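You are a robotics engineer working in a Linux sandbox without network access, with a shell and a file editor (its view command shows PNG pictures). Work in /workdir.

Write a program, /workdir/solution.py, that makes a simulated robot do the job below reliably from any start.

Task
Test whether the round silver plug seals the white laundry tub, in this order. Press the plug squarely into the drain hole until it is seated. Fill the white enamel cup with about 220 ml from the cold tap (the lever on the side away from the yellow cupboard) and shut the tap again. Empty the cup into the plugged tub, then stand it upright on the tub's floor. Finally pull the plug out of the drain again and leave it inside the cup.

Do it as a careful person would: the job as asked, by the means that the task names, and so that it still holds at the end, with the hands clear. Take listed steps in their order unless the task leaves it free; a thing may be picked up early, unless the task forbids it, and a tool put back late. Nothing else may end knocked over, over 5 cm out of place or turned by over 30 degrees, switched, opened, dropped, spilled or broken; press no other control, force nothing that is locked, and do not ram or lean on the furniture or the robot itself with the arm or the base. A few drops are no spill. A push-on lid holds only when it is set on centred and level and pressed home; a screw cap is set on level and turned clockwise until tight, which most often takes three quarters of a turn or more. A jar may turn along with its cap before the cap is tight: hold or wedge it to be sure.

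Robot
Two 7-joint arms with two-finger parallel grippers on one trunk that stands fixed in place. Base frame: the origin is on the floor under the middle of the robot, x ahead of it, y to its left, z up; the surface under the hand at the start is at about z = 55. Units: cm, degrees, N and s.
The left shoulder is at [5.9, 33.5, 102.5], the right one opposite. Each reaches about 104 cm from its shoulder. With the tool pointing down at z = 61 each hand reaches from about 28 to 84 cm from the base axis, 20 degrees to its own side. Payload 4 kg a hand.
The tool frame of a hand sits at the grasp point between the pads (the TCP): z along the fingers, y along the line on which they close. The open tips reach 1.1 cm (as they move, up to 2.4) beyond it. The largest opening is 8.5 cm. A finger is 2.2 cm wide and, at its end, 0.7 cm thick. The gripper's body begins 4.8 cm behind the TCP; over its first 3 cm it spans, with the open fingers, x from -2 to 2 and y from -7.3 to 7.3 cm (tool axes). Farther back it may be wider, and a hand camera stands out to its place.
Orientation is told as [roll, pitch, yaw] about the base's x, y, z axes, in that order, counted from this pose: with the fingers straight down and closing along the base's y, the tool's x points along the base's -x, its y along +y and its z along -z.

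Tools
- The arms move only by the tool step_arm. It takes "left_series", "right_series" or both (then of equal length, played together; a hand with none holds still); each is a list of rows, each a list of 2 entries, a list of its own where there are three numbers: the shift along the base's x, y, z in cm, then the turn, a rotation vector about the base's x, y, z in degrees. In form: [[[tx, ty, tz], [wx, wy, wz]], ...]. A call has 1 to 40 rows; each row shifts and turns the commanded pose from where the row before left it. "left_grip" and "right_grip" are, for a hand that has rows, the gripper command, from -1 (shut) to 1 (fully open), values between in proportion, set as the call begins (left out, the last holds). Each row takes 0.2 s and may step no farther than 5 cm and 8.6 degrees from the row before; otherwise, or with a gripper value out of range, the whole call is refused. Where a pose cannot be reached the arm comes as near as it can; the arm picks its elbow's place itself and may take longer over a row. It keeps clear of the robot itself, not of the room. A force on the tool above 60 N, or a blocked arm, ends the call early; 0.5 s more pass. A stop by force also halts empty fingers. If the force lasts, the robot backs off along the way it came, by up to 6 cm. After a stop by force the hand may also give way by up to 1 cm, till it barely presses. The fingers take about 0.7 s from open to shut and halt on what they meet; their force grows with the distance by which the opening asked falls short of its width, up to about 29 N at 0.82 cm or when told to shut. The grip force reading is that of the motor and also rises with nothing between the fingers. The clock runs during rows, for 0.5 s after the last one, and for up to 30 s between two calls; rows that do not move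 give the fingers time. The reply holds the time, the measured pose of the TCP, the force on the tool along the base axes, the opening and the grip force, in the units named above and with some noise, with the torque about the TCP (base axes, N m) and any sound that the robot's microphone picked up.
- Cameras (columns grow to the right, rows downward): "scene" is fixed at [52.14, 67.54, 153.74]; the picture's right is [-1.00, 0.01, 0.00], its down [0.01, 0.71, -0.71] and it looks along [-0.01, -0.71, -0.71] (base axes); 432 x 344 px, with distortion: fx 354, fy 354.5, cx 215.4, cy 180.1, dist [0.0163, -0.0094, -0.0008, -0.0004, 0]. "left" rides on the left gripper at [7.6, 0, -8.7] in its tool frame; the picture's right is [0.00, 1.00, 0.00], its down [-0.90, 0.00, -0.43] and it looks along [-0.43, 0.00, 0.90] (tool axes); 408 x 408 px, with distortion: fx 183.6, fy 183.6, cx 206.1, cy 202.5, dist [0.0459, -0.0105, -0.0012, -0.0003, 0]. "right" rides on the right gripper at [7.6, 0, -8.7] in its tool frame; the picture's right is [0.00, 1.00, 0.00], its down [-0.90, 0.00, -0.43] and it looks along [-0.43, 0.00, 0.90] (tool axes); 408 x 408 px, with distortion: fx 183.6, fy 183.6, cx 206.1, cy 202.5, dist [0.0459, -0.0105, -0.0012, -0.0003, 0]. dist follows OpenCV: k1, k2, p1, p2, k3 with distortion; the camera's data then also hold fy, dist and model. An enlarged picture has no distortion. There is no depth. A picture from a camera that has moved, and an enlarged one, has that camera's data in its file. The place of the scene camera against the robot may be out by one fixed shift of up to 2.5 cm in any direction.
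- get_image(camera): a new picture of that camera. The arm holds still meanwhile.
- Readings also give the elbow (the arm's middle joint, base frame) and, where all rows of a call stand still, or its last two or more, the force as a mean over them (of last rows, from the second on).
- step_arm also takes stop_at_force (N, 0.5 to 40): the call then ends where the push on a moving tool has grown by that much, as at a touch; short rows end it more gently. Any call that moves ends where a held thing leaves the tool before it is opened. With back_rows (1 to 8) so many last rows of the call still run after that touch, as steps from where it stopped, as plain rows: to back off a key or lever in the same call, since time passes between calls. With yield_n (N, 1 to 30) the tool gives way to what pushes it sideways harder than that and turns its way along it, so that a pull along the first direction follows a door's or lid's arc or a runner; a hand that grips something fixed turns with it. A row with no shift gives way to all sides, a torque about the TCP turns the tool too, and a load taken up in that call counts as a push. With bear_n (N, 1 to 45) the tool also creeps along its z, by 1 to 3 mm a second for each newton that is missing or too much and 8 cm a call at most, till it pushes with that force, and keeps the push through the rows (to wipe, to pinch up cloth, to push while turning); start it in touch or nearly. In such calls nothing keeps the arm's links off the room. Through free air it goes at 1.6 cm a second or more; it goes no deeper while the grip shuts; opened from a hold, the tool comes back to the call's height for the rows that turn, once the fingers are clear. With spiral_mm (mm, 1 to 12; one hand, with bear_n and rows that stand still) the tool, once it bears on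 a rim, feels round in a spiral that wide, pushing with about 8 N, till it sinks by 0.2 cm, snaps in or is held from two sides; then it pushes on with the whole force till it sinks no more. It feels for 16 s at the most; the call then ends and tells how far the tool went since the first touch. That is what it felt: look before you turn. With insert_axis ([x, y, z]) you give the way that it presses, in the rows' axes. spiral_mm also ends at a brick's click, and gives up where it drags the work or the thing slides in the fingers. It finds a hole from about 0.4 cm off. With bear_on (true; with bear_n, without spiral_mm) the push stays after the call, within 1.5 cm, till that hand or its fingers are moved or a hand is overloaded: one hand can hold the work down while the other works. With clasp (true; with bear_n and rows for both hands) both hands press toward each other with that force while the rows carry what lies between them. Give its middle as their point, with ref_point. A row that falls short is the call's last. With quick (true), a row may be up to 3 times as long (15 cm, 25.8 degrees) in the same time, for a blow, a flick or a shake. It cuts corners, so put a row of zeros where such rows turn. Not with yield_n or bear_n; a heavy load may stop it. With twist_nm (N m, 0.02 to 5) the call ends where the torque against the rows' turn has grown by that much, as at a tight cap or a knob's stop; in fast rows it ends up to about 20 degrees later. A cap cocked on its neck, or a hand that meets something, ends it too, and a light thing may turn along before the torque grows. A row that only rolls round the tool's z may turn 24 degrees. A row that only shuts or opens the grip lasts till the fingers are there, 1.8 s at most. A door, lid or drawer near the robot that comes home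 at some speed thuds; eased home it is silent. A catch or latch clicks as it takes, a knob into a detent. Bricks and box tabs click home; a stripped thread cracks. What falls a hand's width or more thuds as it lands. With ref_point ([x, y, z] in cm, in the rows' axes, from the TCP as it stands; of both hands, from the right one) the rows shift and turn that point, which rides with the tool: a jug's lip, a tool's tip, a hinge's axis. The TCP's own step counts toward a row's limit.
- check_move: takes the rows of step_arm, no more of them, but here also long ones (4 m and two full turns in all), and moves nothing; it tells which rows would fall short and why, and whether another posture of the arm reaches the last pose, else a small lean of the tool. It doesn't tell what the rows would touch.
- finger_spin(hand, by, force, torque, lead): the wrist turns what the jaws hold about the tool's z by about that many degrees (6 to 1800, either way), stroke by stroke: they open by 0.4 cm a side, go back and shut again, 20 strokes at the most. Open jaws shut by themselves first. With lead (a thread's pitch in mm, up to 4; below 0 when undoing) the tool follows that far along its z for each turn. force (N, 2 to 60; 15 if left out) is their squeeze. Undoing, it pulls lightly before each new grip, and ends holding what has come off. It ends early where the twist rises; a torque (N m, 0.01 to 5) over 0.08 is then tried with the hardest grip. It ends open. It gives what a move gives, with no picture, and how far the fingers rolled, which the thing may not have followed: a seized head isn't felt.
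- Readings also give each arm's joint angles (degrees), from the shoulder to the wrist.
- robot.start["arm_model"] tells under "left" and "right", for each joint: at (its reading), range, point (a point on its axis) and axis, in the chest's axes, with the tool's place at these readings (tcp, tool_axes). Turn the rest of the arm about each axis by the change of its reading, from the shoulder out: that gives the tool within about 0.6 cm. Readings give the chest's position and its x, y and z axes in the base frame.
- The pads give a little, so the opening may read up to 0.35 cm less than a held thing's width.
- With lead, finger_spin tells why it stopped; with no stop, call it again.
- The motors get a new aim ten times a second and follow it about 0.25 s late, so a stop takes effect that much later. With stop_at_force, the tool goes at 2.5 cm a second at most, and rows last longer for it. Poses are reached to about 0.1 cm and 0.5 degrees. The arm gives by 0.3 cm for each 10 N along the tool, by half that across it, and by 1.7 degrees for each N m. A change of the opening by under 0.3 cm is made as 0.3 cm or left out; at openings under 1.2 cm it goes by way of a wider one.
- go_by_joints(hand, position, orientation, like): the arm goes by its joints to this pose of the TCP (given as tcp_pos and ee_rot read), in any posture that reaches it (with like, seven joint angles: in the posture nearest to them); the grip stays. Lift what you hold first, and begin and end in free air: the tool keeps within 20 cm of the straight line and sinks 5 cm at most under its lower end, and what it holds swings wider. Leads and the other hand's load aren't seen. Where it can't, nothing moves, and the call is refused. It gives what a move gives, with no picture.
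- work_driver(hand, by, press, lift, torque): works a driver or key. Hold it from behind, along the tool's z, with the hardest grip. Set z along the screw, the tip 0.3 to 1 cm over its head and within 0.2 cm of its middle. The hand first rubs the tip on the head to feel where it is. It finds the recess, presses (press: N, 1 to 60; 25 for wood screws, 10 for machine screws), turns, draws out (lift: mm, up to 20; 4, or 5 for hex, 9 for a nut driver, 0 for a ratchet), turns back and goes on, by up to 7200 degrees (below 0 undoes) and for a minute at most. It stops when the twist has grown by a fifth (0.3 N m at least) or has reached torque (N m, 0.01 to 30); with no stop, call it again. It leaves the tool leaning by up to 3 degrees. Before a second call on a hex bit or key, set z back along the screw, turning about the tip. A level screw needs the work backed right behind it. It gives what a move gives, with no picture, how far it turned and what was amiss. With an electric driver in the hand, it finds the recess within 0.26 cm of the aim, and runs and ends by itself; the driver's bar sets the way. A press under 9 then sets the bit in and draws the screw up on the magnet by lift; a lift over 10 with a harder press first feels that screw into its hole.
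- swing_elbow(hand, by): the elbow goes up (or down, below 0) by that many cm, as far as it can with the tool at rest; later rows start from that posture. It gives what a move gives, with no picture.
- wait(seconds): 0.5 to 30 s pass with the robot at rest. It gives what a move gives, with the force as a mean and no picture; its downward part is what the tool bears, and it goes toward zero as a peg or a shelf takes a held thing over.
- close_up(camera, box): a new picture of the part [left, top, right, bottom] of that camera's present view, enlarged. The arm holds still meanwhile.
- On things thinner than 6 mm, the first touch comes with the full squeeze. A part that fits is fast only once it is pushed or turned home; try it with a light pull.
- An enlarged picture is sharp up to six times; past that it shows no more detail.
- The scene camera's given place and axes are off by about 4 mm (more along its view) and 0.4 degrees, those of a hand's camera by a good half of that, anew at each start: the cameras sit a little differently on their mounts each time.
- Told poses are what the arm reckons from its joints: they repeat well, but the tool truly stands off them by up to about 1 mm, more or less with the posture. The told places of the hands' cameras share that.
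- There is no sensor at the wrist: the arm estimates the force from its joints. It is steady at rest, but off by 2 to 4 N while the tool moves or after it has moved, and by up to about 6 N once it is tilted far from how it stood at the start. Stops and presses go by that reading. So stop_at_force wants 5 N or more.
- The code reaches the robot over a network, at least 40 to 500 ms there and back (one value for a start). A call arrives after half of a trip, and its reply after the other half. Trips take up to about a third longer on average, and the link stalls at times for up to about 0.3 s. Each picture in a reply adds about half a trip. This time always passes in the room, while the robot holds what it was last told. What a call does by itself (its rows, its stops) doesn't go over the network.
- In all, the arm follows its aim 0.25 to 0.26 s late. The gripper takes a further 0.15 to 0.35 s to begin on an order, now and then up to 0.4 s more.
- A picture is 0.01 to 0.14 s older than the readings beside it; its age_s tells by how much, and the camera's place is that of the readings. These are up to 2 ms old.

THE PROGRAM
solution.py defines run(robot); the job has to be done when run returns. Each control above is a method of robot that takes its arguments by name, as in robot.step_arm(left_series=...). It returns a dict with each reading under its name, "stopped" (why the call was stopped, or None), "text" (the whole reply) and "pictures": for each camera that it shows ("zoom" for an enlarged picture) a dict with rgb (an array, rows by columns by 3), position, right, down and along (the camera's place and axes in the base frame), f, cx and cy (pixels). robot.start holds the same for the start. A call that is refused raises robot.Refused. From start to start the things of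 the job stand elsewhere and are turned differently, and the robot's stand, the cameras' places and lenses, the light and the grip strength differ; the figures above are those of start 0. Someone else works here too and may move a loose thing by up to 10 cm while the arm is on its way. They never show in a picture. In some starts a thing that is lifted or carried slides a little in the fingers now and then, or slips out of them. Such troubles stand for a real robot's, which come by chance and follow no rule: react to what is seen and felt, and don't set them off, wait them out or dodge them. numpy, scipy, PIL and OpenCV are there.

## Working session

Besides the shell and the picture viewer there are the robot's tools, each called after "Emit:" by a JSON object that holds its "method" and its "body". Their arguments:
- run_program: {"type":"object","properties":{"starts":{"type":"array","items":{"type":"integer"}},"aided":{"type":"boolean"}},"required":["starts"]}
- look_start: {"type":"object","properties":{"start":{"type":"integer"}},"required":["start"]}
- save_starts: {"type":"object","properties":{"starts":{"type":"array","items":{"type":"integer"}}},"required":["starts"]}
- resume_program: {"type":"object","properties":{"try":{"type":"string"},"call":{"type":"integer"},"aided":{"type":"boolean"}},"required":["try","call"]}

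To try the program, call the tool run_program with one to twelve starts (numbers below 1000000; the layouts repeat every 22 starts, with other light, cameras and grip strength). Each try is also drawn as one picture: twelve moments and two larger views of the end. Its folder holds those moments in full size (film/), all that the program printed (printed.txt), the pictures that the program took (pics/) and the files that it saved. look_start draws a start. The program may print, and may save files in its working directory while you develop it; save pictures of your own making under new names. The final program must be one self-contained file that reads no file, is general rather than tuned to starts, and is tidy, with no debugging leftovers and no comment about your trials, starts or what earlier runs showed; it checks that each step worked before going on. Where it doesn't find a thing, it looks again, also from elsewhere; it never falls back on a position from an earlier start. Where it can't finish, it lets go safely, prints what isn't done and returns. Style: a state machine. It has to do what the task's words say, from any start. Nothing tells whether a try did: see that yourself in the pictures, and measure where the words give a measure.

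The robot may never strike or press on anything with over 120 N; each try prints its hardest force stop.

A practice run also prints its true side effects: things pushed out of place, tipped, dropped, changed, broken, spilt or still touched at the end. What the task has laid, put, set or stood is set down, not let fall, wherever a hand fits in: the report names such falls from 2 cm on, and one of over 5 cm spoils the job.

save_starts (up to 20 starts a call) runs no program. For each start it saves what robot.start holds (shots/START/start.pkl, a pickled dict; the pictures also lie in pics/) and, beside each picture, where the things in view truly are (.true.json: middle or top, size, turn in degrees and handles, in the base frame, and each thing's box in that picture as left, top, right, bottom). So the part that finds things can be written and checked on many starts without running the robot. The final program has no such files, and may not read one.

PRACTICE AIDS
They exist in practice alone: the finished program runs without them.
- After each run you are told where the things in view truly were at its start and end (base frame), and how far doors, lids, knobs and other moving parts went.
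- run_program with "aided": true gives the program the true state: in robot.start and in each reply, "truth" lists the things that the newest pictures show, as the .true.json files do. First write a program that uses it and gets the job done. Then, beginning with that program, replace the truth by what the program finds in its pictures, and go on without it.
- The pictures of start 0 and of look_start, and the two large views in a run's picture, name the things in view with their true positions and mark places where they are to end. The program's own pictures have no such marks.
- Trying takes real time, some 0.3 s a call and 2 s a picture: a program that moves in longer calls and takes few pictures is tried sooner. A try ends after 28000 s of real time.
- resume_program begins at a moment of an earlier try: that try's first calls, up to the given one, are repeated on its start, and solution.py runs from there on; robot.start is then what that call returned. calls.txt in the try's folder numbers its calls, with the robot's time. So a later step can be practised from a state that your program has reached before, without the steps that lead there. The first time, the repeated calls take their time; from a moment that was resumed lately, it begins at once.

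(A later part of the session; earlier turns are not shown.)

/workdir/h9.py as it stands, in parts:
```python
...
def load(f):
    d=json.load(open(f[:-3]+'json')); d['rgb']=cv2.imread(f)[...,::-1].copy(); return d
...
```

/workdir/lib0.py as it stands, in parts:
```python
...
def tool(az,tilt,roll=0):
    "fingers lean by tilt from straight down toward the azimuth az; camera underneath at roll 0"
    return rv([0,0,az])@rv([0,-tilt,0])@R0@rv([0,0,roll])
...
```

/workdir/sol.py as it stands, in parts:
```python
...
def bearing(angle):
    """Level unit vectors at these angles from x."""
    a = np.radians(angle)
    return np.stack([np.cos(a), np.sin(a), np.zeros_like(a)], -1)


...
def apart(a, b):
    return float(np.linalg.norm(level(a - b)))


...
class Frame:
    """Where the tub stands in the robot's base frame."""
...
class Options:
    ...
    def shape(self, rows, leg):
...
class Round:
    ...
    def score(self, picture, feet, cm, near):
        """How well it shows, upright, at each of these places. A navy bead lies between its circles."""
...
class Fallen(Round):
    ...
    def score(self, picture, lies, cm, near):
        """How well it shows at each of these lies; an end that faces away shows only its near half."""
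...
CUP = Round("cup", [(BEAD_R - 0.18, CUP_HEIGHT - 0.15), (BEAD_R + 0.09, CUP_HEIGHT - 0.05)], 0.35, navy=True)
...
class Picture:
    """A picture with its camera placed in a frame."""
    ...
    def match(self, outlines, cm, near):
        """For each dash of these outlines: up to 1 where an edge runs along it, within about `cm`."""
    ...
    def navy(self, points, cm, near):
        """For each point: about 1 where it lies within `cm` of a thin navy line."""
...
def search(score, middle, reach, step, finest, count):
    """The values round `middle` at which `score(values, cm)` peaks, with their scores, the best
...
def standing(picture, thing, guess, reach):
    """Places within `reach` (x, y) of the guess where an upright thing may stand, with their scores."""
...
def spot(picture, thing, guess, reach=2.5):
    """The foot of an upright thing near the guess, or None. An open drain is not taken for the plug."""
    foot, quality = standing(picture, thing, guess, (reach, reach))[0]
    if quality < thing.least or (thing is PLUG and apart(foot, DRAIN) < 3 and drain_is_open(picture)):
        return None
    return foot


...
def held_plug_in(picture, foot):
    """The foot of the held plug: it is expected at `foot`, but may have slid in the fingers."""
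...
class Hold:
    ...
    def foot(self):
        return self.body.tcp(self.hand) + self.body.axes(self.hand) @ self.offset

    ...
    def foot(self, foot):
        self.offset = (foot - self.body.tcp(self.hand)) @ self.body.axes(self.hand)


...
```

View /workdir/v/a1.png

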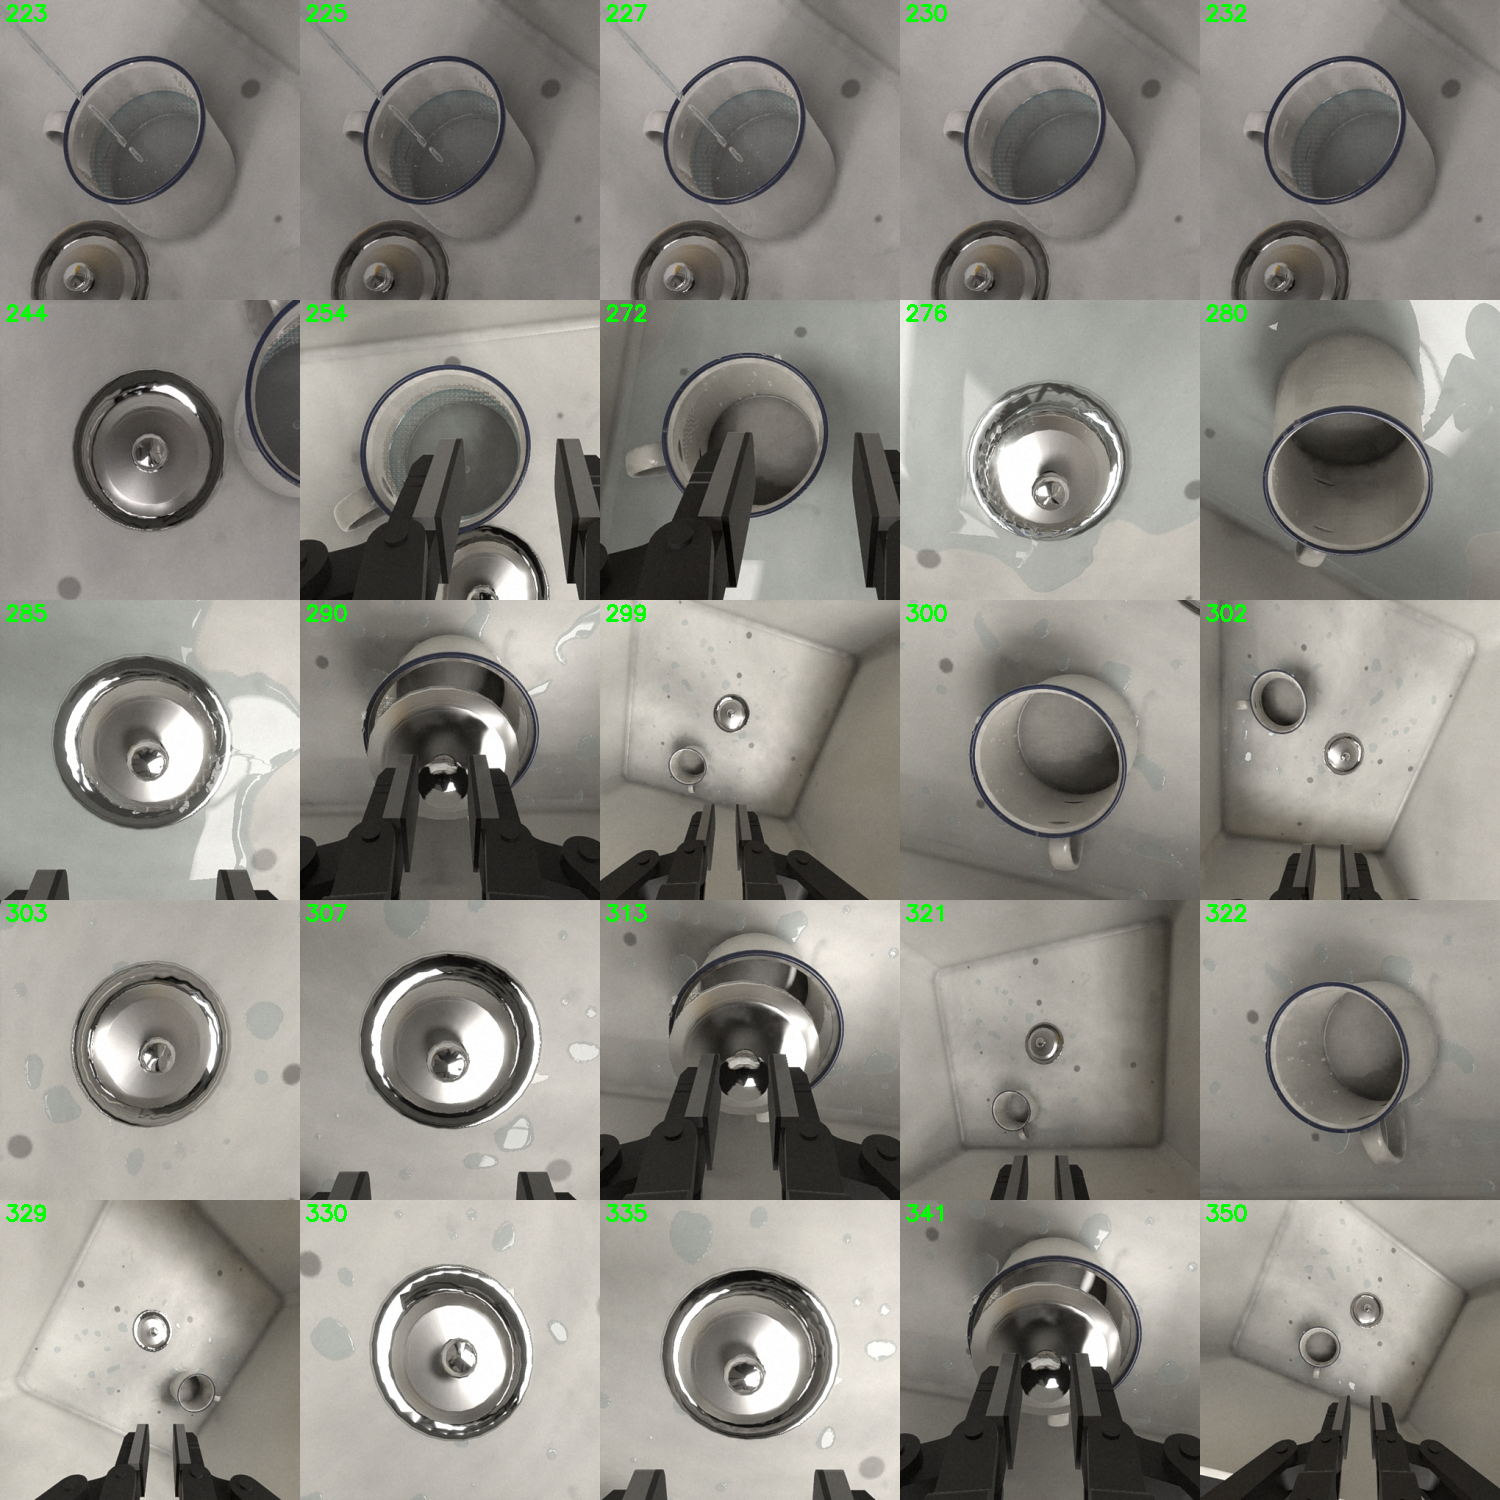

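View /workdir/v/a2.png

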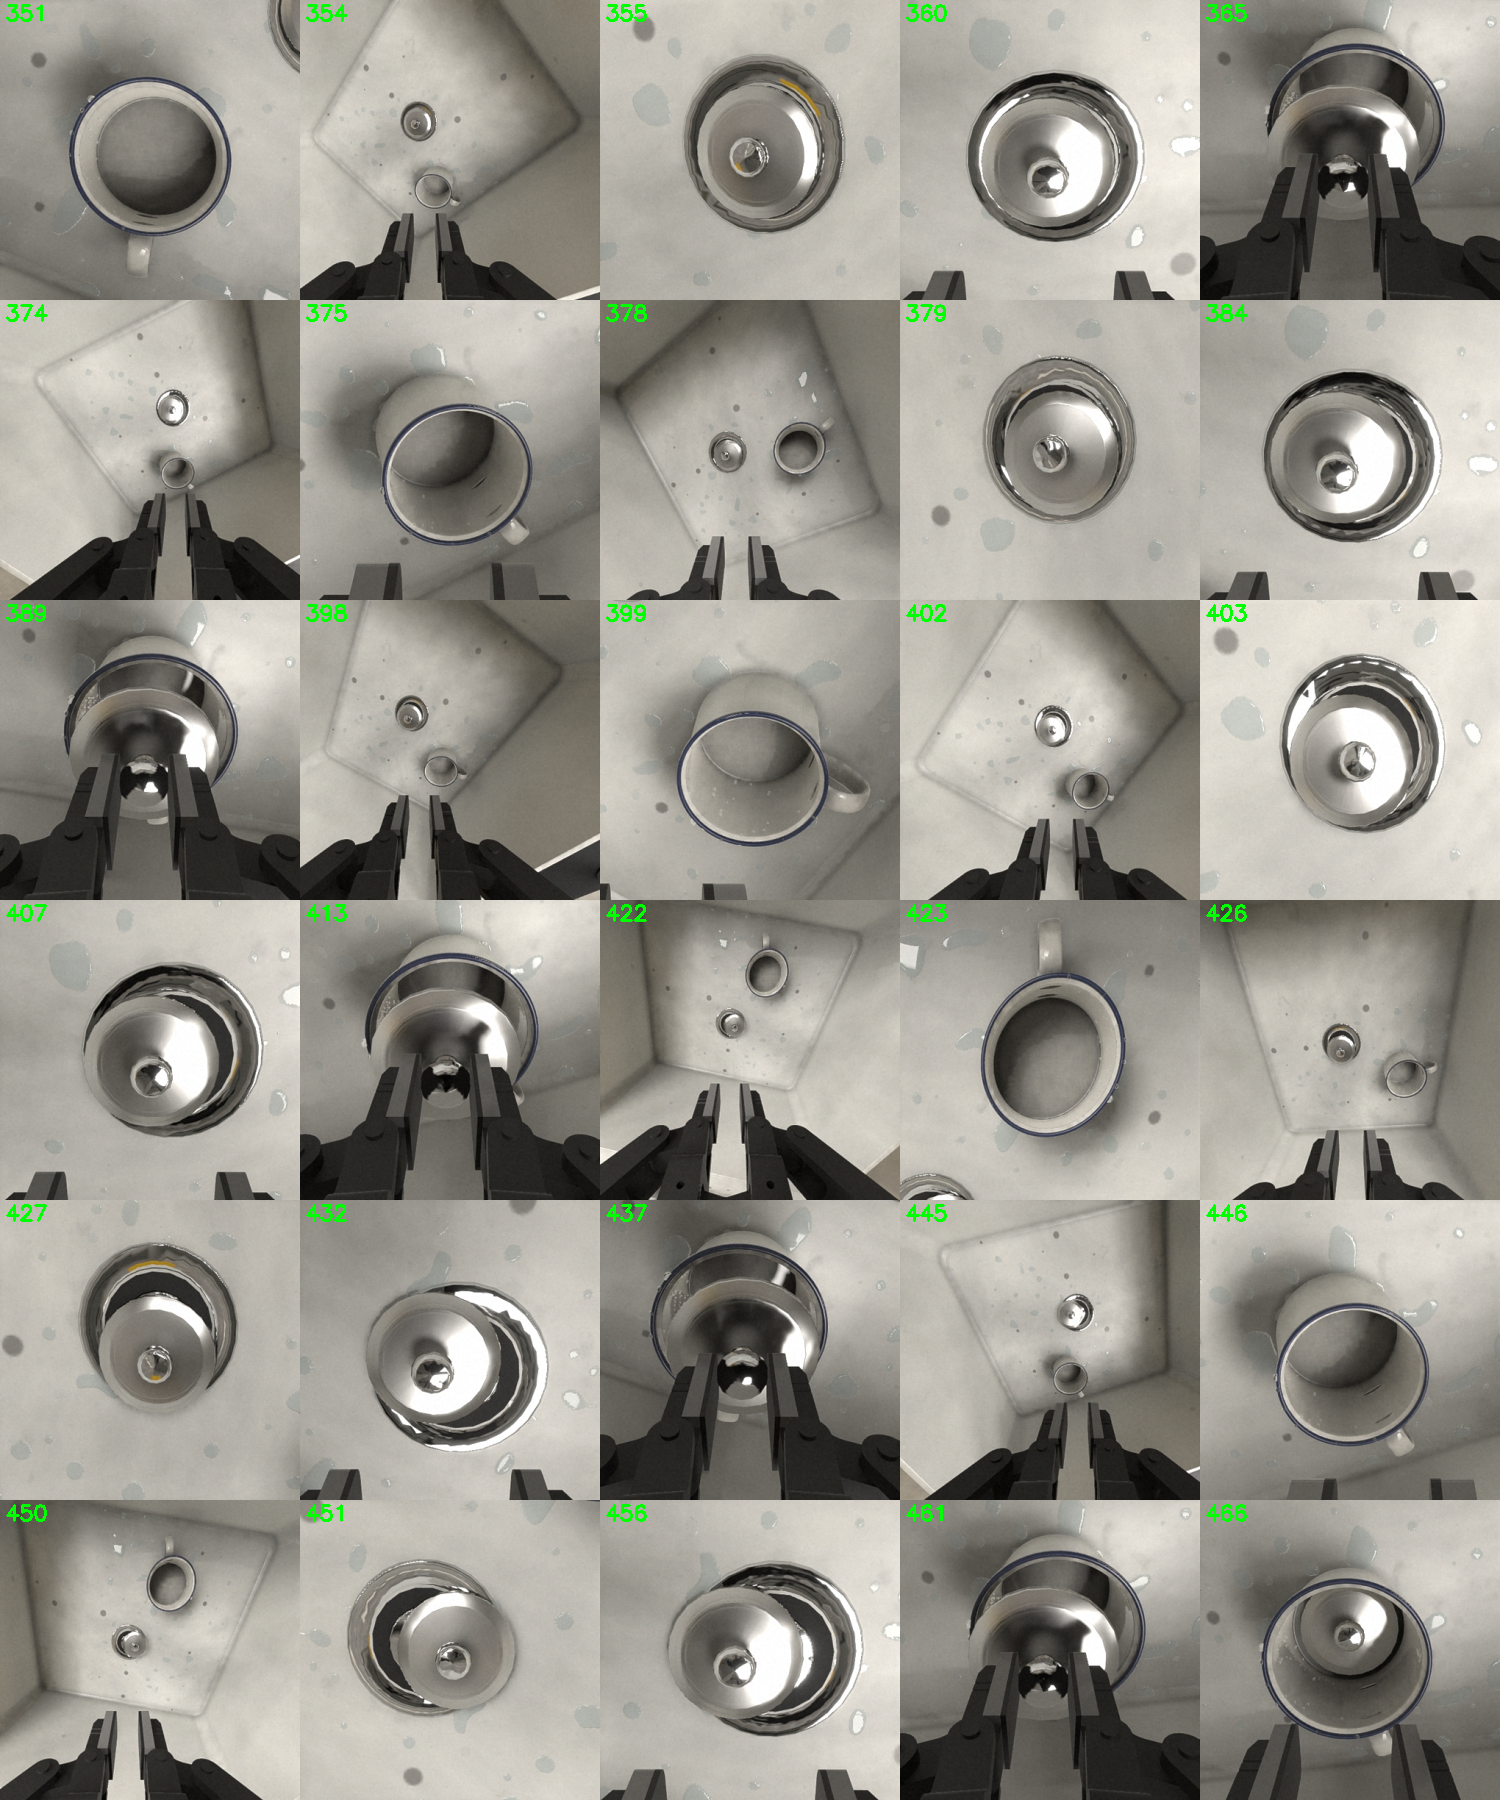

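```bash
cd /workdir && cat > h16.py <<'E'
import glob, json, cv2, numpy as np, solution as S, sys
def pic(f):
    d=json.load(open(f[:-4]+'.json')); d['rgb']=cv2.imread(f)[...,::-1]; return S.Picture(d,S.Frame())
def centre(p,z):
    d=p.data; h,w=p.rgb.shape[:2]
    ray=np.array([(w/2-d['cx'])/d['f'],(h/2-d['cy'])/d['f'],1])@p.axes
    q=p.position+ray*(z-p.position[2])/ray[2]; q[2]=S.FLOOR; return q
def parts(p,foot):
    o=S.CUP.outline+foot[None,None,None]
    return p.match(o,0.04,foot).mean(), p.navy(o[...,0,:].mean(0),0.04,foot).mean()
pos,neg=[],[]
for run in sorted(glob.glob('runs/05[04567]_start*')):
    if 'Done' not in open(run+'/printed.txt').read(): continue
    fs=sorted(glob.glob(run+'/pics/*_zoom.png'))
    last=pic(fs[-1]); foot=S.spot(last,S.CUP,centre(last,59),3.5)
    if foot is None: print(run,'?'); continue
    held=[fs[-2]]
    if run.endswith('291'): held+=[f'{run}/pics/{n}_zoom.png' for n in (290,313,341,365,389,413,437)]
    for f in held:
        p=pic(f); found=S.standing(p,S.CUP,foot,(2.5,2.5))
        (b,q)=found[0]
        n=[]
        for a in range(0,360,45):
            g=foot+5*S.bearing(a); n.append(S.standing(p,S.CUP,g,(2.5,2.5))[0][1])
        pos.append(q); neg.append(max(n))
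        print(run[5:],f[-12:-9],'q %.2f off %.2f'%(q,S.apart(b,foot)),'edge/navy %.2f %.2f'%parts(p,b),'wrong place %.2f'%max(n),flush=True)
print(np.sort(pos).round(2)); print(np.sort(neg).round(2))
E
time python3 h16.py
```

```text
050_start230 222 q 0.55 off 0.11 edge/navy 0.43 0.66 wrong place 0.12
050_start231 228 q 0.55 off 0.06 edge/navy 0.42 0.68 wrong place 0.09
050_start232 229 q 0.00 off 3.80 edge/navy 0.00 0.00 wrong place 0.03
050_start233 245 q 0.45 off 0.10 edge/navy 0.32 0.58 wrong place 0.08
050_start234 202 q 0.52 off 0.10 edge/navy 0.38 0.66 wrong place 0.11
050_start235 207 q 0.44 off 0.09 edge/navy 0.50 0.38 wrong place 0.11
050_start236 233 q 0.55 off 0.09 edge/navy 0.43 0.67 wrong place 0.10
050_start237 228 q 0.49 off 0.09 edge/navy 0.33 0.65 wrong place 0.09
050_start238 194 q 0.57 off 0.01 edge/navy 0.45 0.68 wrong place 0.09
050_start239 209 q 0.57 off 0.05 edge/navy 0.48 0.65 wrong place 0.11
050_start240 269 q 0.19 off 0.03 edge/navy 0.16 0.21 wrong place 0.05
050_start241 248 q 0.55 off 0.09 edge/navy 0.42 0.69 wrong place 0.13
054_start242 181 q 0.47 off 0.05 edge/navy 0.33 0.62 wrong place 0.09
054_start244 221 q 0.56 off 0.09 edge/navy 0.45 0.67 wrong place 0.11
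054_start245 280 q 0.53 off 0.08 edge/navy 0.39 0.68 wrong place 0.08
054_start246 221 q 0.48 off 0.09 edge/navy 0.37 0.59 wrong place 0.09
054_start247 227 q 0.42 off 0.22 edge/navy 0.30 0.53 wrong place 0.11
054_start248 225 q 0.49 off 0.19 edge/navy 0.41 0.58 wrong place 0.10
054_start249 194 q 0.63 off 0.07 edge/navy 0.45 0.81 wrong place 0.09
054_start250 202 q 0.43 off 0.19 edge/navy 0.32 0.53 wrong place 0.11
054_start251 254 q 0.43 off 0.25 edge/navy 0.37 0.48 wrong place 0.08
054_start252 202 q 0.50 off 0.17 edge/navy 0.35 0.65 wrong place 0.10
054_start253 244 q 0.21 off 0.08 edge/navy 0.18 0.24 wrong place 0.04
055_start243 233 q 0.53 off 0.07 edge/navy 0.40 0.65 wrong place 0.08
055_start260 381 q 0.54 off 0.14 edge/navy 0.44 0.65 wrong place 0.11
055_start261 223 q 0.57 off 0.06 edge/navy 0.46 0.68 wrong place 0.12
055_start262 250 q 0.42 off 0.04 edge/navy 0.32 0.52 wrong place 0.10
055_start263 223 q 0.41 off 0.29 edge/navy 0.29 0.53 wrong place 0.09
055_start264 217 q 0.53 off 0.14 edge/navy 0.38 0.68 wrong place 0.09
055_start265 232 q 0.55 off 0.11 edge/navy 0.43 0.67 wrong place 0.10
055_start266 212 q 0.57 off 0.02 edge/navy 0.45 0.68 wrong place 0.09
055_start267 184 q 0.39 off 0.16 edge/navy 0.32 0.45 wrong place 0.10
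055_start268 212 q 0.62 off 0.05 edge/navy 0.52 0.72 wrong place 0.11
055_start269 194 q 0.57 off 0.08 edge/navy 0.46 0.68 wrong place 0.08
055_start270 183 q 0.45 off 0.17 edge/navy 0.38 0.53 wrong place 0.10
056_start271 242 q 0.61 off 0.10 edge/navy 0.51 0.70 wrong place 0.08
056_start272 200 q 0.58 off 0.14 edge/navy 0.50 0.67 wrong place 0.12
056_start273 191 q 0.61 off 0.08 edge/navy 0.49 0.72 wrong place 0.10
056_start274 200 q 0.54 off 0.07 edge/navy 0.43 0.64 wrong place 0.13
056_start275 201 q 0.47 off 0.09 edge/navy 0.38 0.55 wrong place 0.08
056_start276 257 q 0.52 off 0.17 edge/navy 0.37 0.67 wrong place 0.08
056_start277 219 q 0.54 off 0.13 edge/navy 0.41 0.67 wrong place 0.14
056_start278 228 q 0.48 off 0.08 edge/navy 0.43 0.53 wrong place 0.09
056_start279 191 q 0.52 off 0.08 edge/navy 0.40 0.65 wrong place 0.09
056_start280 192 q 0.56 off 0.09 edge/navy 0.45 0.67 wrong place 0.09
056_start281 224 q 0.56 off 0.10 edge/navy 0.43 0.69 wrong place 0.12
056_start282 200 q 0.49 off 0.21 edge/navy 0.33 0.64 wrong place 0.08
057_start283 206 q 0.41 off 0.14 edge/navy 0.33 0.49 wrong place 0.11
057_start284 205 q 0.59 off 0.06 edge/navy 0.48 0.69 wrong place 0.08
057_start285 220 q 0.56 off 0.03 edge/navy 0.47 0.65 wrong place 0.08
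057_start286 194 q 0.56 off 0.12 edge/navy 0.47 0.65 wrong place 0.09
057_start287 213 q 0.59 off 0.17 edge/navy 0.47 0.70 wrong place 0.08
057_start288 274 q 0.43 off 0.20 edge/navy 0.35 0.51 wrong place 0.10
057_start289 211 q 0.57 off 0.11 edge/navy 0.48 0.66 wrong place 0.07
057_start290 219 q 0.51 off 0.10 edge/navy 0.41 0.61 wrong place 0.09
057_start291 461 q 0.36 off 0.56 edge/navy 0.32 0.41 wrong place 0.13
057_start291 290 q 0.34 off 0.42 edge/navy 0.28 0.41 wrong place 0.09
057_start291 313 q 0.33 off 0.50 edge/navy 0.30 0.36 wrong place 0.10
057_start291 341 q 0.35 off 0.61 edge/navy 0.30 0.40 wrong place 0.09
057_start291 365 q 0.34 off 0.52 edge/navy 0.27 0.41 wrong place 0.12
057_start291 389 q 0.34 off 0.55 edge/navy 0.28 0.39 wrong place 0.10
057_start291 413 q 0.33 off 0.41 edge/navy 0.26 0.39 wrong place 0.12
057_start291 437 q 0.34 off 0.83 edge/navy 0.30 0.39 wrong place 0.11
057_start292 198 q 0.43 off 0.11 edge/navy 0.34 0.53 wrong place 0.09
057_start293 206 q 0.40 off 0.47 edge/navy 0.37 0.42 wrong place 0.11
057_start294 198 q 0.57 off 0.06 edge/navy 0.42 0.72 wrong place 0.13
[0.   0.19 0.21 0.33 0.33 0.34 0.34 0.34 0.34 0.35 0.36 0.39 0.4  0.41
 0.41 0.42 0.42 0.43 0.43 0.43 0.43 0.44 0.45 0.45 0.47 0.47 0.48 0.48
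 0.49 0.49 0.49 0.5  0.51 0.52 0.52 0.52 0.53 0.53 0.53 0.54 0.54 0.54
 0.55 0.55 0.55 0.55 0.55 0.56 0.56 0.56 0.56 0.56 0.57 0.57 0.57 0.57
 0.57 0.57 0.57 0.58 0.59 0.59 0.61 0.61 0.62 0.63]
[0.03 0.04 0.05 0.07 0.08 0.08 0.08 0.08 0.08 0.08 0.08 0.08 0.08 0.08
 0.08 0.08 0.09 0.09 0.09 0.09 0.09 0.09 0.09 0.09 0.09 0.09 0.09 0.09
 0.09 0.09 0.09 0.09 0.09 0.1  0.1  0.1  0.1  0.1  0.1  0.1  0.1  0.1
 0.1  0.1  0.11 0.11 0.11 0.11 0.11 0.11 0.11 0.11 0.11 0.11 0.11 0.12
 0.12 0.12 0.12 0.12 0.12 0.13 0.13 0.13 0.13 0.14]
real	0m20.390s
user	0m20.265s
sys	0m0.172s
```

```bash
cd /workdir && cat > h17.py <<'E'
import glob, json, cv2, numpy as np, solution as S, time
src=open('h16.py').read().split('pos,neg=')[0]; exec(src)
def fit(p,foot):
    return S.search(lambda s,cm:S.CUP.score(p,foot+s,cm,foot),np.zeros(3),(2.4,2.4,0.9),(0.2,0.2,0.3),0.04,6)[0]
pos,neg=[],[]
for run in sorted(glob.glob('runs/05[04567]_start*')):
    if 'Done' not in open(run+'/printed.txt').read() or run[-3:] in('232','240','253'): continue
    fs=sorted(glob.glob(run+'/pics/*_zoom.png'))
    last=pic(fs[-1]); foot=S.spot(last,S.CUP,centre(last,59),3.5)
    held=[fs[-2]]
    if run.endswith('291'): held+=[f'{run}/pics/{n}_zoom.png' for n in (290,313,341,365,389,413,437)]
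    for f in held:
        p=pic(f); b,q2=S.standing(p,S.CUP,foot,(2.5,2.5))[0]
        t=time.time(); s,q=fit(p,foot); t=time.time()-t
        n=max(fit(p,foot+5*S.bearing(a))[1] for a in range(0,360,90))
        pos.append(q); neg.append(n)
        if q2<0.47: print(run[5:],f[-12:-9],'flat %.2f off %.2f'%(q2,S.apart(b,foot)),'free %.2f'%q,s.round(2),'wrong %.2f t %.2f'%(n,t),flush=True)
print(np.sort(pos).round(2)); print(np.max(neg))
E
time python3 h17.py
```

```text
050_start233 245 flat 0.45 off 0.10 free 0.57 [0.1  0.07 0.34] wrong 0.10 t 0.08
050_start235 207 flat 0.44 off 0.09 free 0.44 [ 0.06  0.03 -0.16] wrong 0.12 t 0.07
054_start247 227 flat 0.42 off 0.22 free 0.60 [-0.28 -0.01  0.4 ] wrong 0.10 t 0.08
054_start250 202 flat 0.43 off 0.19 free 0.58 [-0.27 -0.02  0.44] wrong 0.09 t 0.08
054_start251 254 flat 0.43 off 0.25 free 0.58 [0.28 0.08 0.45] wrong 0.09 t 0.08
055_start262 250 flat 0.42 off 0.04 free 0.53 [-0.1  -0.02 -0.3 ] wrong 0.09 t 0.09
055_start263 223 flat 0.41 off 0.29 free 0.56 [-0.31 -0.12  0.34] wrong 0.08 t 0.09
055_start267 184 flat 0.39 off 0.16 free 0.60 [-0.02 -0.03 -0.48] wrong 0.12 t 0.09
055_start270 183 flat 0.45 off 0.17 free 0.56 [-0.22 -0.11 -0.28] wrong 0.08 t 0.08
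056_start275 201 flat 0.47 off 0.09 free 0.48 [ 0.07 -0.01 -0.11] wrong 0.10 t 0.09
057_start283 206 flat 0.41 off 0.14 free 0.52 [-0.13 -0.15 -0.32] wrong 0.10 t 0.08
057_start288 274 flat 0.43 off 0.20 free 0.55 [-0.04  0.    0.38] wrong 0.10 t 0.08
057_start291 461 flat 0.36 off 0.56 free 0.57 [-0.26  0.14  0.79] wrong 0.12 t 0.09
057_start291 290 flat 0.34 off 0.42 free 0.54 [-0.26  0.2   0.78] wrong 0.11 t 0.08
057_start291 313 flat 0.33 off 0.50 free 0.56 [-0.35  0.24  0.83] wrong 0.12 t 0.09
057_start291 341 flat 0.35 off 0.61 free 0.54 [-0.38  0.26  0.82] wrong 0.11 t 0.08
057_start291 365 flat 0.34 off 0.52 free 0.57 [-0.29  0.17  0.81] wrong 0.13 t 0.08
057_start291 389 flat 0.34 off 0.55 free 0.55 [-0.36  0.28  0.87] wrong 0.12 t 0.08
057_start291 413 flat 0.33 off 0.41 free 0.58 [-0.23  0.07  0.78] wrong 0.12 t 0.09
057_start291 437 flat 0.34 off 0.83 free 0.60 [-0.44  0.28  0.84] wrong 0.14 t 0.09
057_start292 198 flat 0.43 off 0.11 free 0.58 [ 0.13 -0.01  0.36] wrong 0.11 t 0.08
057_start293 206 flat 0.40 off 0.47 free 0.55 [ 0.35 -0.16  0.53] wrong 0.09 t 0.08
[0.44 0.48 0.49 0.52 0.52 0.53 0.54 0.54 0.54 0.55 0.55 0.55 0.55 0.55
 0.55 0.56 0.56 0.56 0.56 0.56 0.57 0.57 0.57 0.57 0.57 0.57 0.57 0.57
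 0.57 0.57 0.57 0.57 0.58 0.58 0.58 0.58 0.58 0.58 0.58 0.58 0.58 0.58
 0.58 0.59 0.59 0.59 0.59 0.59 0.6  0.6  0.6  0.6  0.6  0.61 0.61 0.62
 0.62 0.62 0.63 0.63 0.63 0.63 0.64]
0.14299668040919056
real	0m34.004s
user	0m32.217s
sys	0m2.059s
```

```bash
cd /workdir && cat > h18.py <<'E'
import glob, json, cv2, numpy as np, solution as S, time
src=open('h16.py').read().split('pos,neg=')[0]; exec(src)
def fit(p,thing,foot,reach):
    s,q=S.search(lambda s,cm:thing.score(p,foot+s,cm,foot),np.zeros(3),reach,(0.2,0.2,0.3),0.04,6)[0]
    return foot+s,q
E_=[]
for run in sorted(glob.glob('runs/05[04567]_start*')):
    if 'Done' not in open(run+'/printed.txt').read() or run[-3:] in('232','240','253'): continue
    fs=sorted(glob.glob(run+'/pics/*_zoom.png'))
    last=pic(fs[-1]); foot=S.spot(last,S.CUP,centre(last,59),3.5)
    held=[fs[-2]]
    if run.endswith('291'): held+=[f'{run}/pics/{n}_zoom.png' for n in (290,313,341,365,389,413,437)]
    for f in held:
        p=pic(f); tool=np.linalg.solve(S.CAMERA_AXES,p.axes).T
        tcp=p.position-tool@S.CAMERA; exp=tcp+1.9*tool[:,2]-S.KNOB_Z*S.UP
        flat=S.standing(p,S.CUP,foot,(2.5,2.5))[0][0]; old=S.held_plug_in(p,exp)
        cup,q=fit(p,S.CUP,foot,(2.4,2.4,1.2)); plug,qp=fit(p,S.PLUG,exp+(cup[2]-S.FLOOR)*S.UP,(1.2,1.2,0.9))
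        new=S.held_plug_in(p,exp+(cup[2]-S.FLOOR)*S.UP)
        ref=cup-plug
        e=[S.apart(flat-old,ref),S.apart(cup-old,ref),S.apart(cup-new,ref)]; E_.append(e)
        if max(e)>0.15: print(run[5:],f[-12:-9],'dz cup %.2f plug %.2f old %.2f new %.2f qp %.2f'%(cup[2]-S.FLOOR,plug[2]-exp[2],old[2]-exp[2],new[2]-exp[2],qp),np.round(e,2),flush=True)
print(np.percentile(E_,[50,90,100],axis=0).round(2))
E
time python3 h18.py
```

```text
050_start235 207 dz cup -0.16 plug 0.94 old 0.00 new -0.16 qp 0.05 [1.57 1.55 1.55]
054_start248 225 dz cup 0.25 plug 0.75 old 0.00 new 0.12 qp 0.28 [0.15 0.18 0.12]
055_start243 233 dz cup 0.09 plug 1.21 old -0.08 new -0.04 qp 0.27 [1.28 1.3  1.28]
055_start264 217 dz cup 0.10 plug -0.54 old -0.16 new -0.10 qp 0.23 [0.25 0.25 0.31]
055_start267 184 dz cup -0.48 plug -0.51 old -0.48 new -0.50 qp 0.41 [0.17 0.03 0.01]
056_start280 192 dz cup 0.05 plug 0.68 old -0.06 new -0.03 qp 0.33 [0.23 0.23 0.22]
057_start288 274 dz cup 0.38 plug 0.23 old 0.13 new 0.24 qp 0.34 [0.16 0.04 0.01]
057_start291 461 dz cup 0.79 plug 0.88 old 0.00 new 0.81 qp 0.35 [0.16 0.4  0.04]
057_start291 290 dz cup 0.78 plug 0.81 old 0.00 new 0.78 qp 0.32 [0.21 0.38 0.03]
057_start291 313 dz cup 0.83 plug 0.83 old -0.03 new 0.83 qp 0.42 [0.19 0.36 0.01]
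057_start291 341 dz cup 0.82 plug 0.75 old -0.03 new 0.75 qp 0.38 [0.4  0.19 0.  ]
057_start291 365 dz cup 0.81 plug 0.83 old 0.02 new 0.81 qp 0.32 [0.12 0.32 0.02]
057_start291 389 dz cup 0.87 plug 0.79 old -0.02 new 0.81 qp 0.40 [0.38 0.34 0.01]
057_start291 413 dz cup 0.78 plug 0.82 old -0.07 new 0.78 qp 0.32 [0.02 0.18 0.03]
057_start291 437 dz cup 0.84 plug 0.73 old -0.00 new 0.72 qp 0.45 [0.32 0.12 0.01]
057_start293 206 dz cup 0.53 plug 0.53 old 0.00 new 0.50 qp 0.33 [0.11 0.26 0.  ]
[[0.04 0.03 0.02]
 [0.23 0.31 0.06]
 [1.57 1.55 1.55]]
real	0m28.931s
user	0m27.166s
sys	0m1.489s
```

View /workdir/v/a3.png

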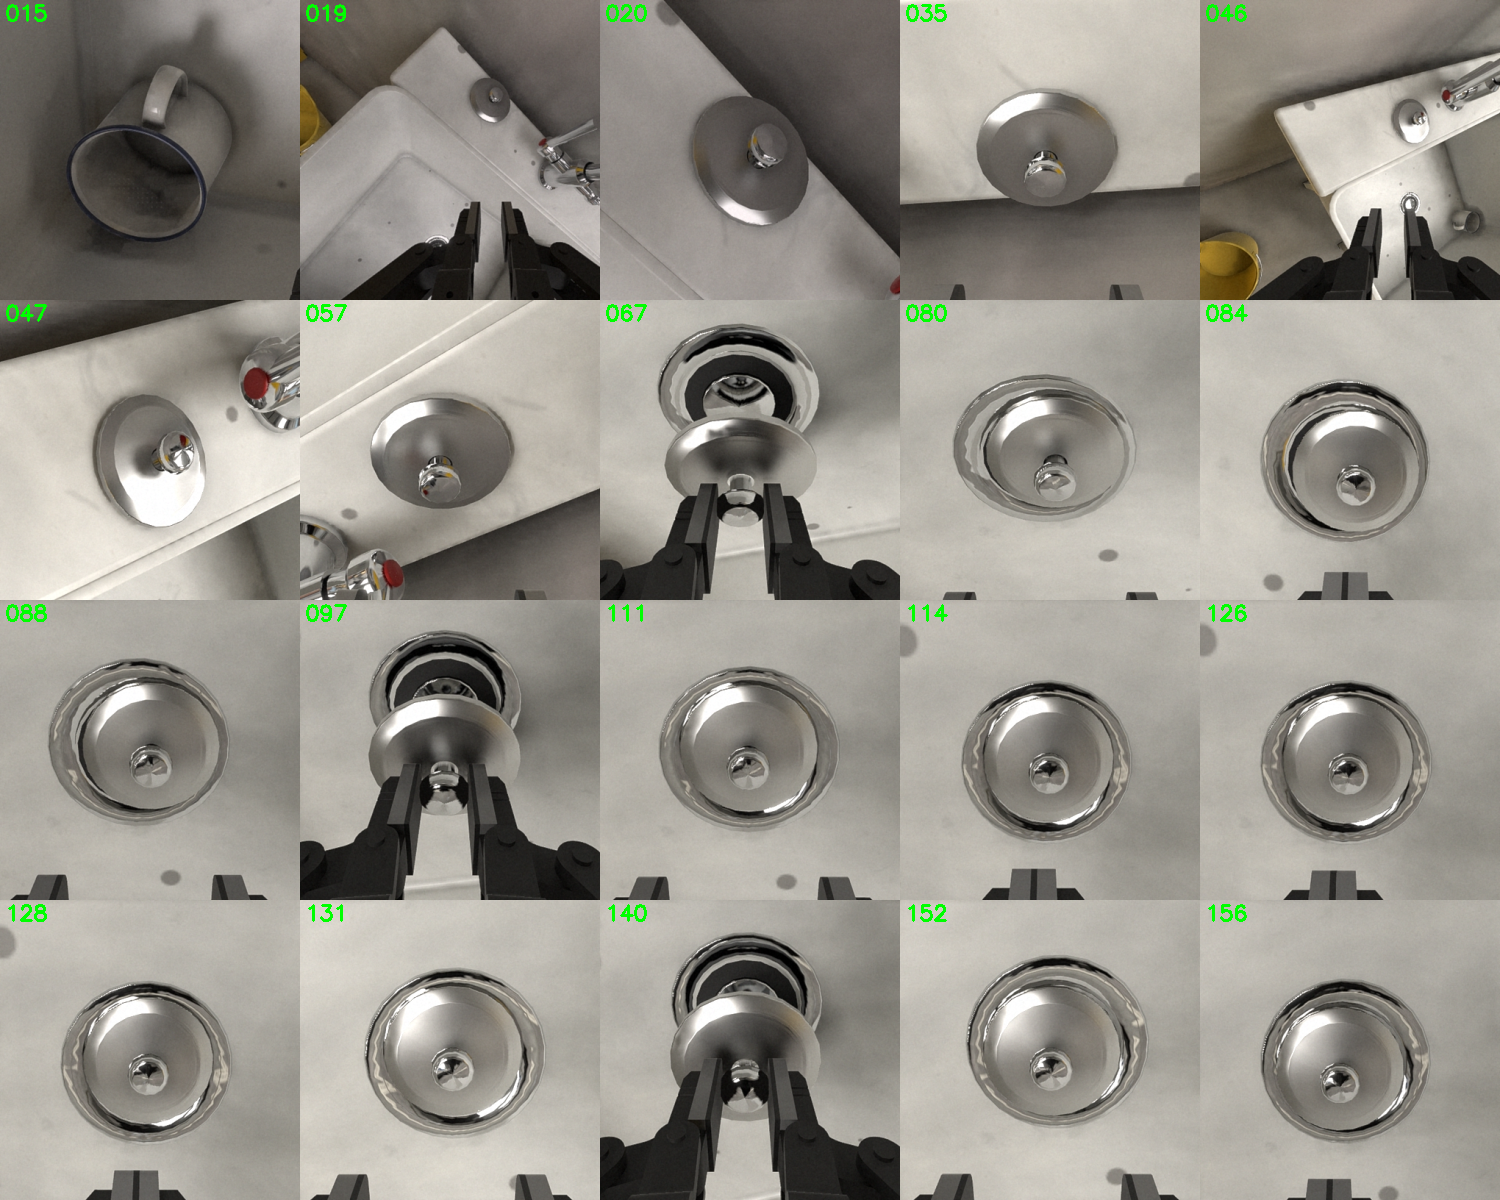

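```bash
cd /workdir && cat > h19.py <<'E'
import glob, json, cv2, numpy as np, solution as S, time, sys
def pic(f,fr):
    d=json.load(open(f[:-4]+'.json')); d['rgb']=cv2.imread(f)[...,::-1]; return S.Picture(d,fr)
def fit(p,thing,foot,reach):
    s,q=S.search(lambda s,cm:thing.score(p,foot+s,cm,foot),np.zeros(3),reach,(0.2,0.2,0.3),0.04,6)[0]
    return foot+s,q
fr=S.Frame(51.3,0,0)
for f in sorted(glob.glob('runs/057_start291/pics/*_zoom.png')):
    n=int(f[-12:-9])
    if n not in (10,80,84,88,111,114,126,128,131,152,156) and not 156<n<200 and n not in (244,276,285): continue
    p=pic(f,fr)
    (d,qd),(g,qg)=S.standing(p,S.FLANGE,S.DRAIN,(1.8,1.8))[0],S.standing(p,S.PLUG,S.DRAIN,(2.5,2.5))[0]
    (d3,qd3),(g3,qg3)=fit(p,S.FLANGE,S.DRAIN,(1.8,1.8,1.2)),fit(p,S.PLUG,S.DRAIN,(1.8,1.8,1.2))
    print(n,'dist %.0f'%np.linalg.norm(p.position-S.DRAIN),'flat',d[:2].round(2),'%.2f'%qd,g[:2].round(2),'%.2f off %.2f'%(qg,S.apart(d,g)),'| free',(d3-S.DRAIN).round(2),'%.2f'%qd3,(g3-S.DRAIN).round(2),'%.2f off %.2f'%(qg3,S.apart(d3,g3)))
E
python3 h19.py; sed -n 92,112p runs/057_start291/calls.txt | tr '\n' ';'; echo; sed -n 130,152p runs/057_start291/calls.txt | tr '\n' ';'
```

```text
10 dist 48 flat [0.06 0.06] 0.61 [-1.04  0.25] 0.25 off 1.12 | free [ 0.    0.27 -1.61] 0.67 [-1.03  0.17  0.77] 0.28 off 1.03
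80 dist 25 flat [-0.3  -0.35] 0.59 [-0.18  0.18] 0.31 off 0.54 | free [-0.52 -0.14  0.81] 0.83 [-0.6   0.5   0.74] 0.56 off 0.64
84 dist 25 flat [ 0.21 -0.54] 0.62 [0.17 0.37] 0.38 off 0.91 | free [ 0.11 -0.52  0.81] 0.77 [0.06 0.19 0.73] 0.79 off 0.71
88 dist 24 flat [-0.12 -0.15] 0.56 [-0.02  0.16] 0.32 off 0.33 | free [ 0.05 -0.65 -0.27] 0.67 [-0.33  0.36  0.77] 0.62 off 1.08
111 dist 25 flat [-0.11 -0.16] 0.58 [-0.44 -0.18] 0.30 off 0.33 | free [-0.31 -0.33  0.54] 0.69 [-0.72 -0.19  0.8 ] 0.61 off 0.43
114 dist 25 flat [ 0.23 -0.58] 0.61 [-0.35 -0.18] 0.35 off 0.70 | free [ 0.55 -0.07 -0.7 ] 0.70 [-0.53 -0.28  0.79] 0.66 off 1.10
126 dist 25 flat [ 0.21 -0.6 ] 0.62 [-0.38 -0.21] 0.35 off 0.70 | free [ 0.31 -0.66 -0.33] 0.69 [-0.53 -0.29  0.77] 0.64 off 0.91
128 dist 25 flat [ 0.23 -0.56] 0.62 [-0.35 -0.17] 0.35 off 0.70 | free [ 0.02 -0.32  0.46] 0.69 [-0.52 -0.26  0.79] 0.64 off 0.54
131 dist 25 flat [ 0.12 -0.55] 0.69 [-0.51 -0.1 ] 0.34 off 0.77 | free [-0.22 -0.22  0.78] 0.74 [-0.71 -0.1   0.73] 0.54 off 0.51
152 dist 25 flat [-0.03 -0.21] 0.66 [ 0.04 -0.53] 0.36 off 0.33 | free [-0.08 -0.22  0.19] 0.72 [-0.15 -0.53  0.73] 0.62 off 0.32
156 dist 25 flat [-0.09 -0.24] 0.69 [ 0.06 -0.53] 0.34 off 0.32 | free [-0.14 -0.27  0.72] 0.72 [-0.14 -0.55  0.79] 0.63 off 0.28
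168 dist 25 flat [-0.04 -0.25] 0.68 [ 0.12 -0.78] 0.33 off 0.55 | free [ 0.26 -0.62 -0.28] 0.74 [-0.09 -0.56  0.82] 0.64 off 0.36
171 dist 28 flat [-2.09 -2.09] 0.00 [-2.69 -2.69] 0.00 off 0.85 | free [-2.09 -2.09 -1.63] 0.00 [-2.09 -2.09 -1.63] 0.00 off 0.00
184 dist 27 flat [-0.57  0.03] 0.30 [-0.46 -0.46] 0.31 off 0.50 | free [-0.54 -0.42 -0.63] 0.33 [-0.42 -0.12  0.64] 0.38 off 0.32
195 dist 57 flat [0.34 0.09] 0.44 [ 0.41 -0.19] 0.52 off 0.29 | free [ 0.33  0.17 -0.11] 0.45 [ 0.4  -0.13 -0.09] 0.52 off 0.31
198 dist 57 flat [0.34 0.08] 0.44 [ 0.4  -0.19] 0.50 off 0.28 | free [ 0.31  1.04 -1.61] 0.42 [ 0.4  -0.17 -0.02] 0.50 off 1.22
244 dist 34 flat [0.17 0.08] 0.61 [ 0.22 -0.19] 0.68 off 0.28 | free [ 0.08  0.26 -0.6 ] 0.73 [ 0.22 -0.19  0.  ] 0.68 off 0.47
276 dist 32 flat [0.04 0.11] 0.66 [-0.02 -0.25] 0.39 off 0.36 | free [ 0.04 -0.69 -1.49] 0.73 [-0.24  0.07  0.74] 0.62 off 0.81
285 dist 25 flat [0.07 0.45] 0.58 [ 0.26 -0.11] 0.35 off 0.59 | free [0.38 0.33 0.7 ] 0.89 [0.49 0.01 0.81] 0.62 off 0.34
92 187.2 s step_arm;93 188.3 s step_arm;94 189.5 s step_arm;95 190.6 s step_arm;96 191.6 s step_arm;97 193.7 s step_arm;98 194.9 s step_arm;99 196.2 s step_arm;100 196.3 s close_up;101 197.9 s go_by_joints;102 197.9 s close_up;103 202.4 s step_arm;104 204.1 s go_by_joints;105 204.1 s close_up;106 209.4 s step_arm;107 211.1 s step_arm;108 212.3 s step_arm;109 213.6 s step_arm;110 214.6 s step_arm;111 215.7 s step_arm;112 216.7 s step_arm;
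130 243.8 s step_arm;131 244.9 s step_arm;132 246.1 s step_arm;133 247.0 s step_arm;134 247.8 s step_arm;135 250.3 s step_arm;136 251.5 s step_arm;137 252.8 s step_arm;138 252.9 s close_up;139 257.4 s step_arm;140 260.3 s go_by_joints;141 260.3 s close_up;142 265.2 s step_arm;143 266.9 s step_arm;144 268.4 s step_arm;145 273.0 s step_arm;146 276.6 s step_arm;147 277.5 s step_arm;148 280.9 s step_arm;149 282.5 s step_arm;150 283.2 s step_arm;151 285.8 s step_arm;152 285.8 s close_up;
```

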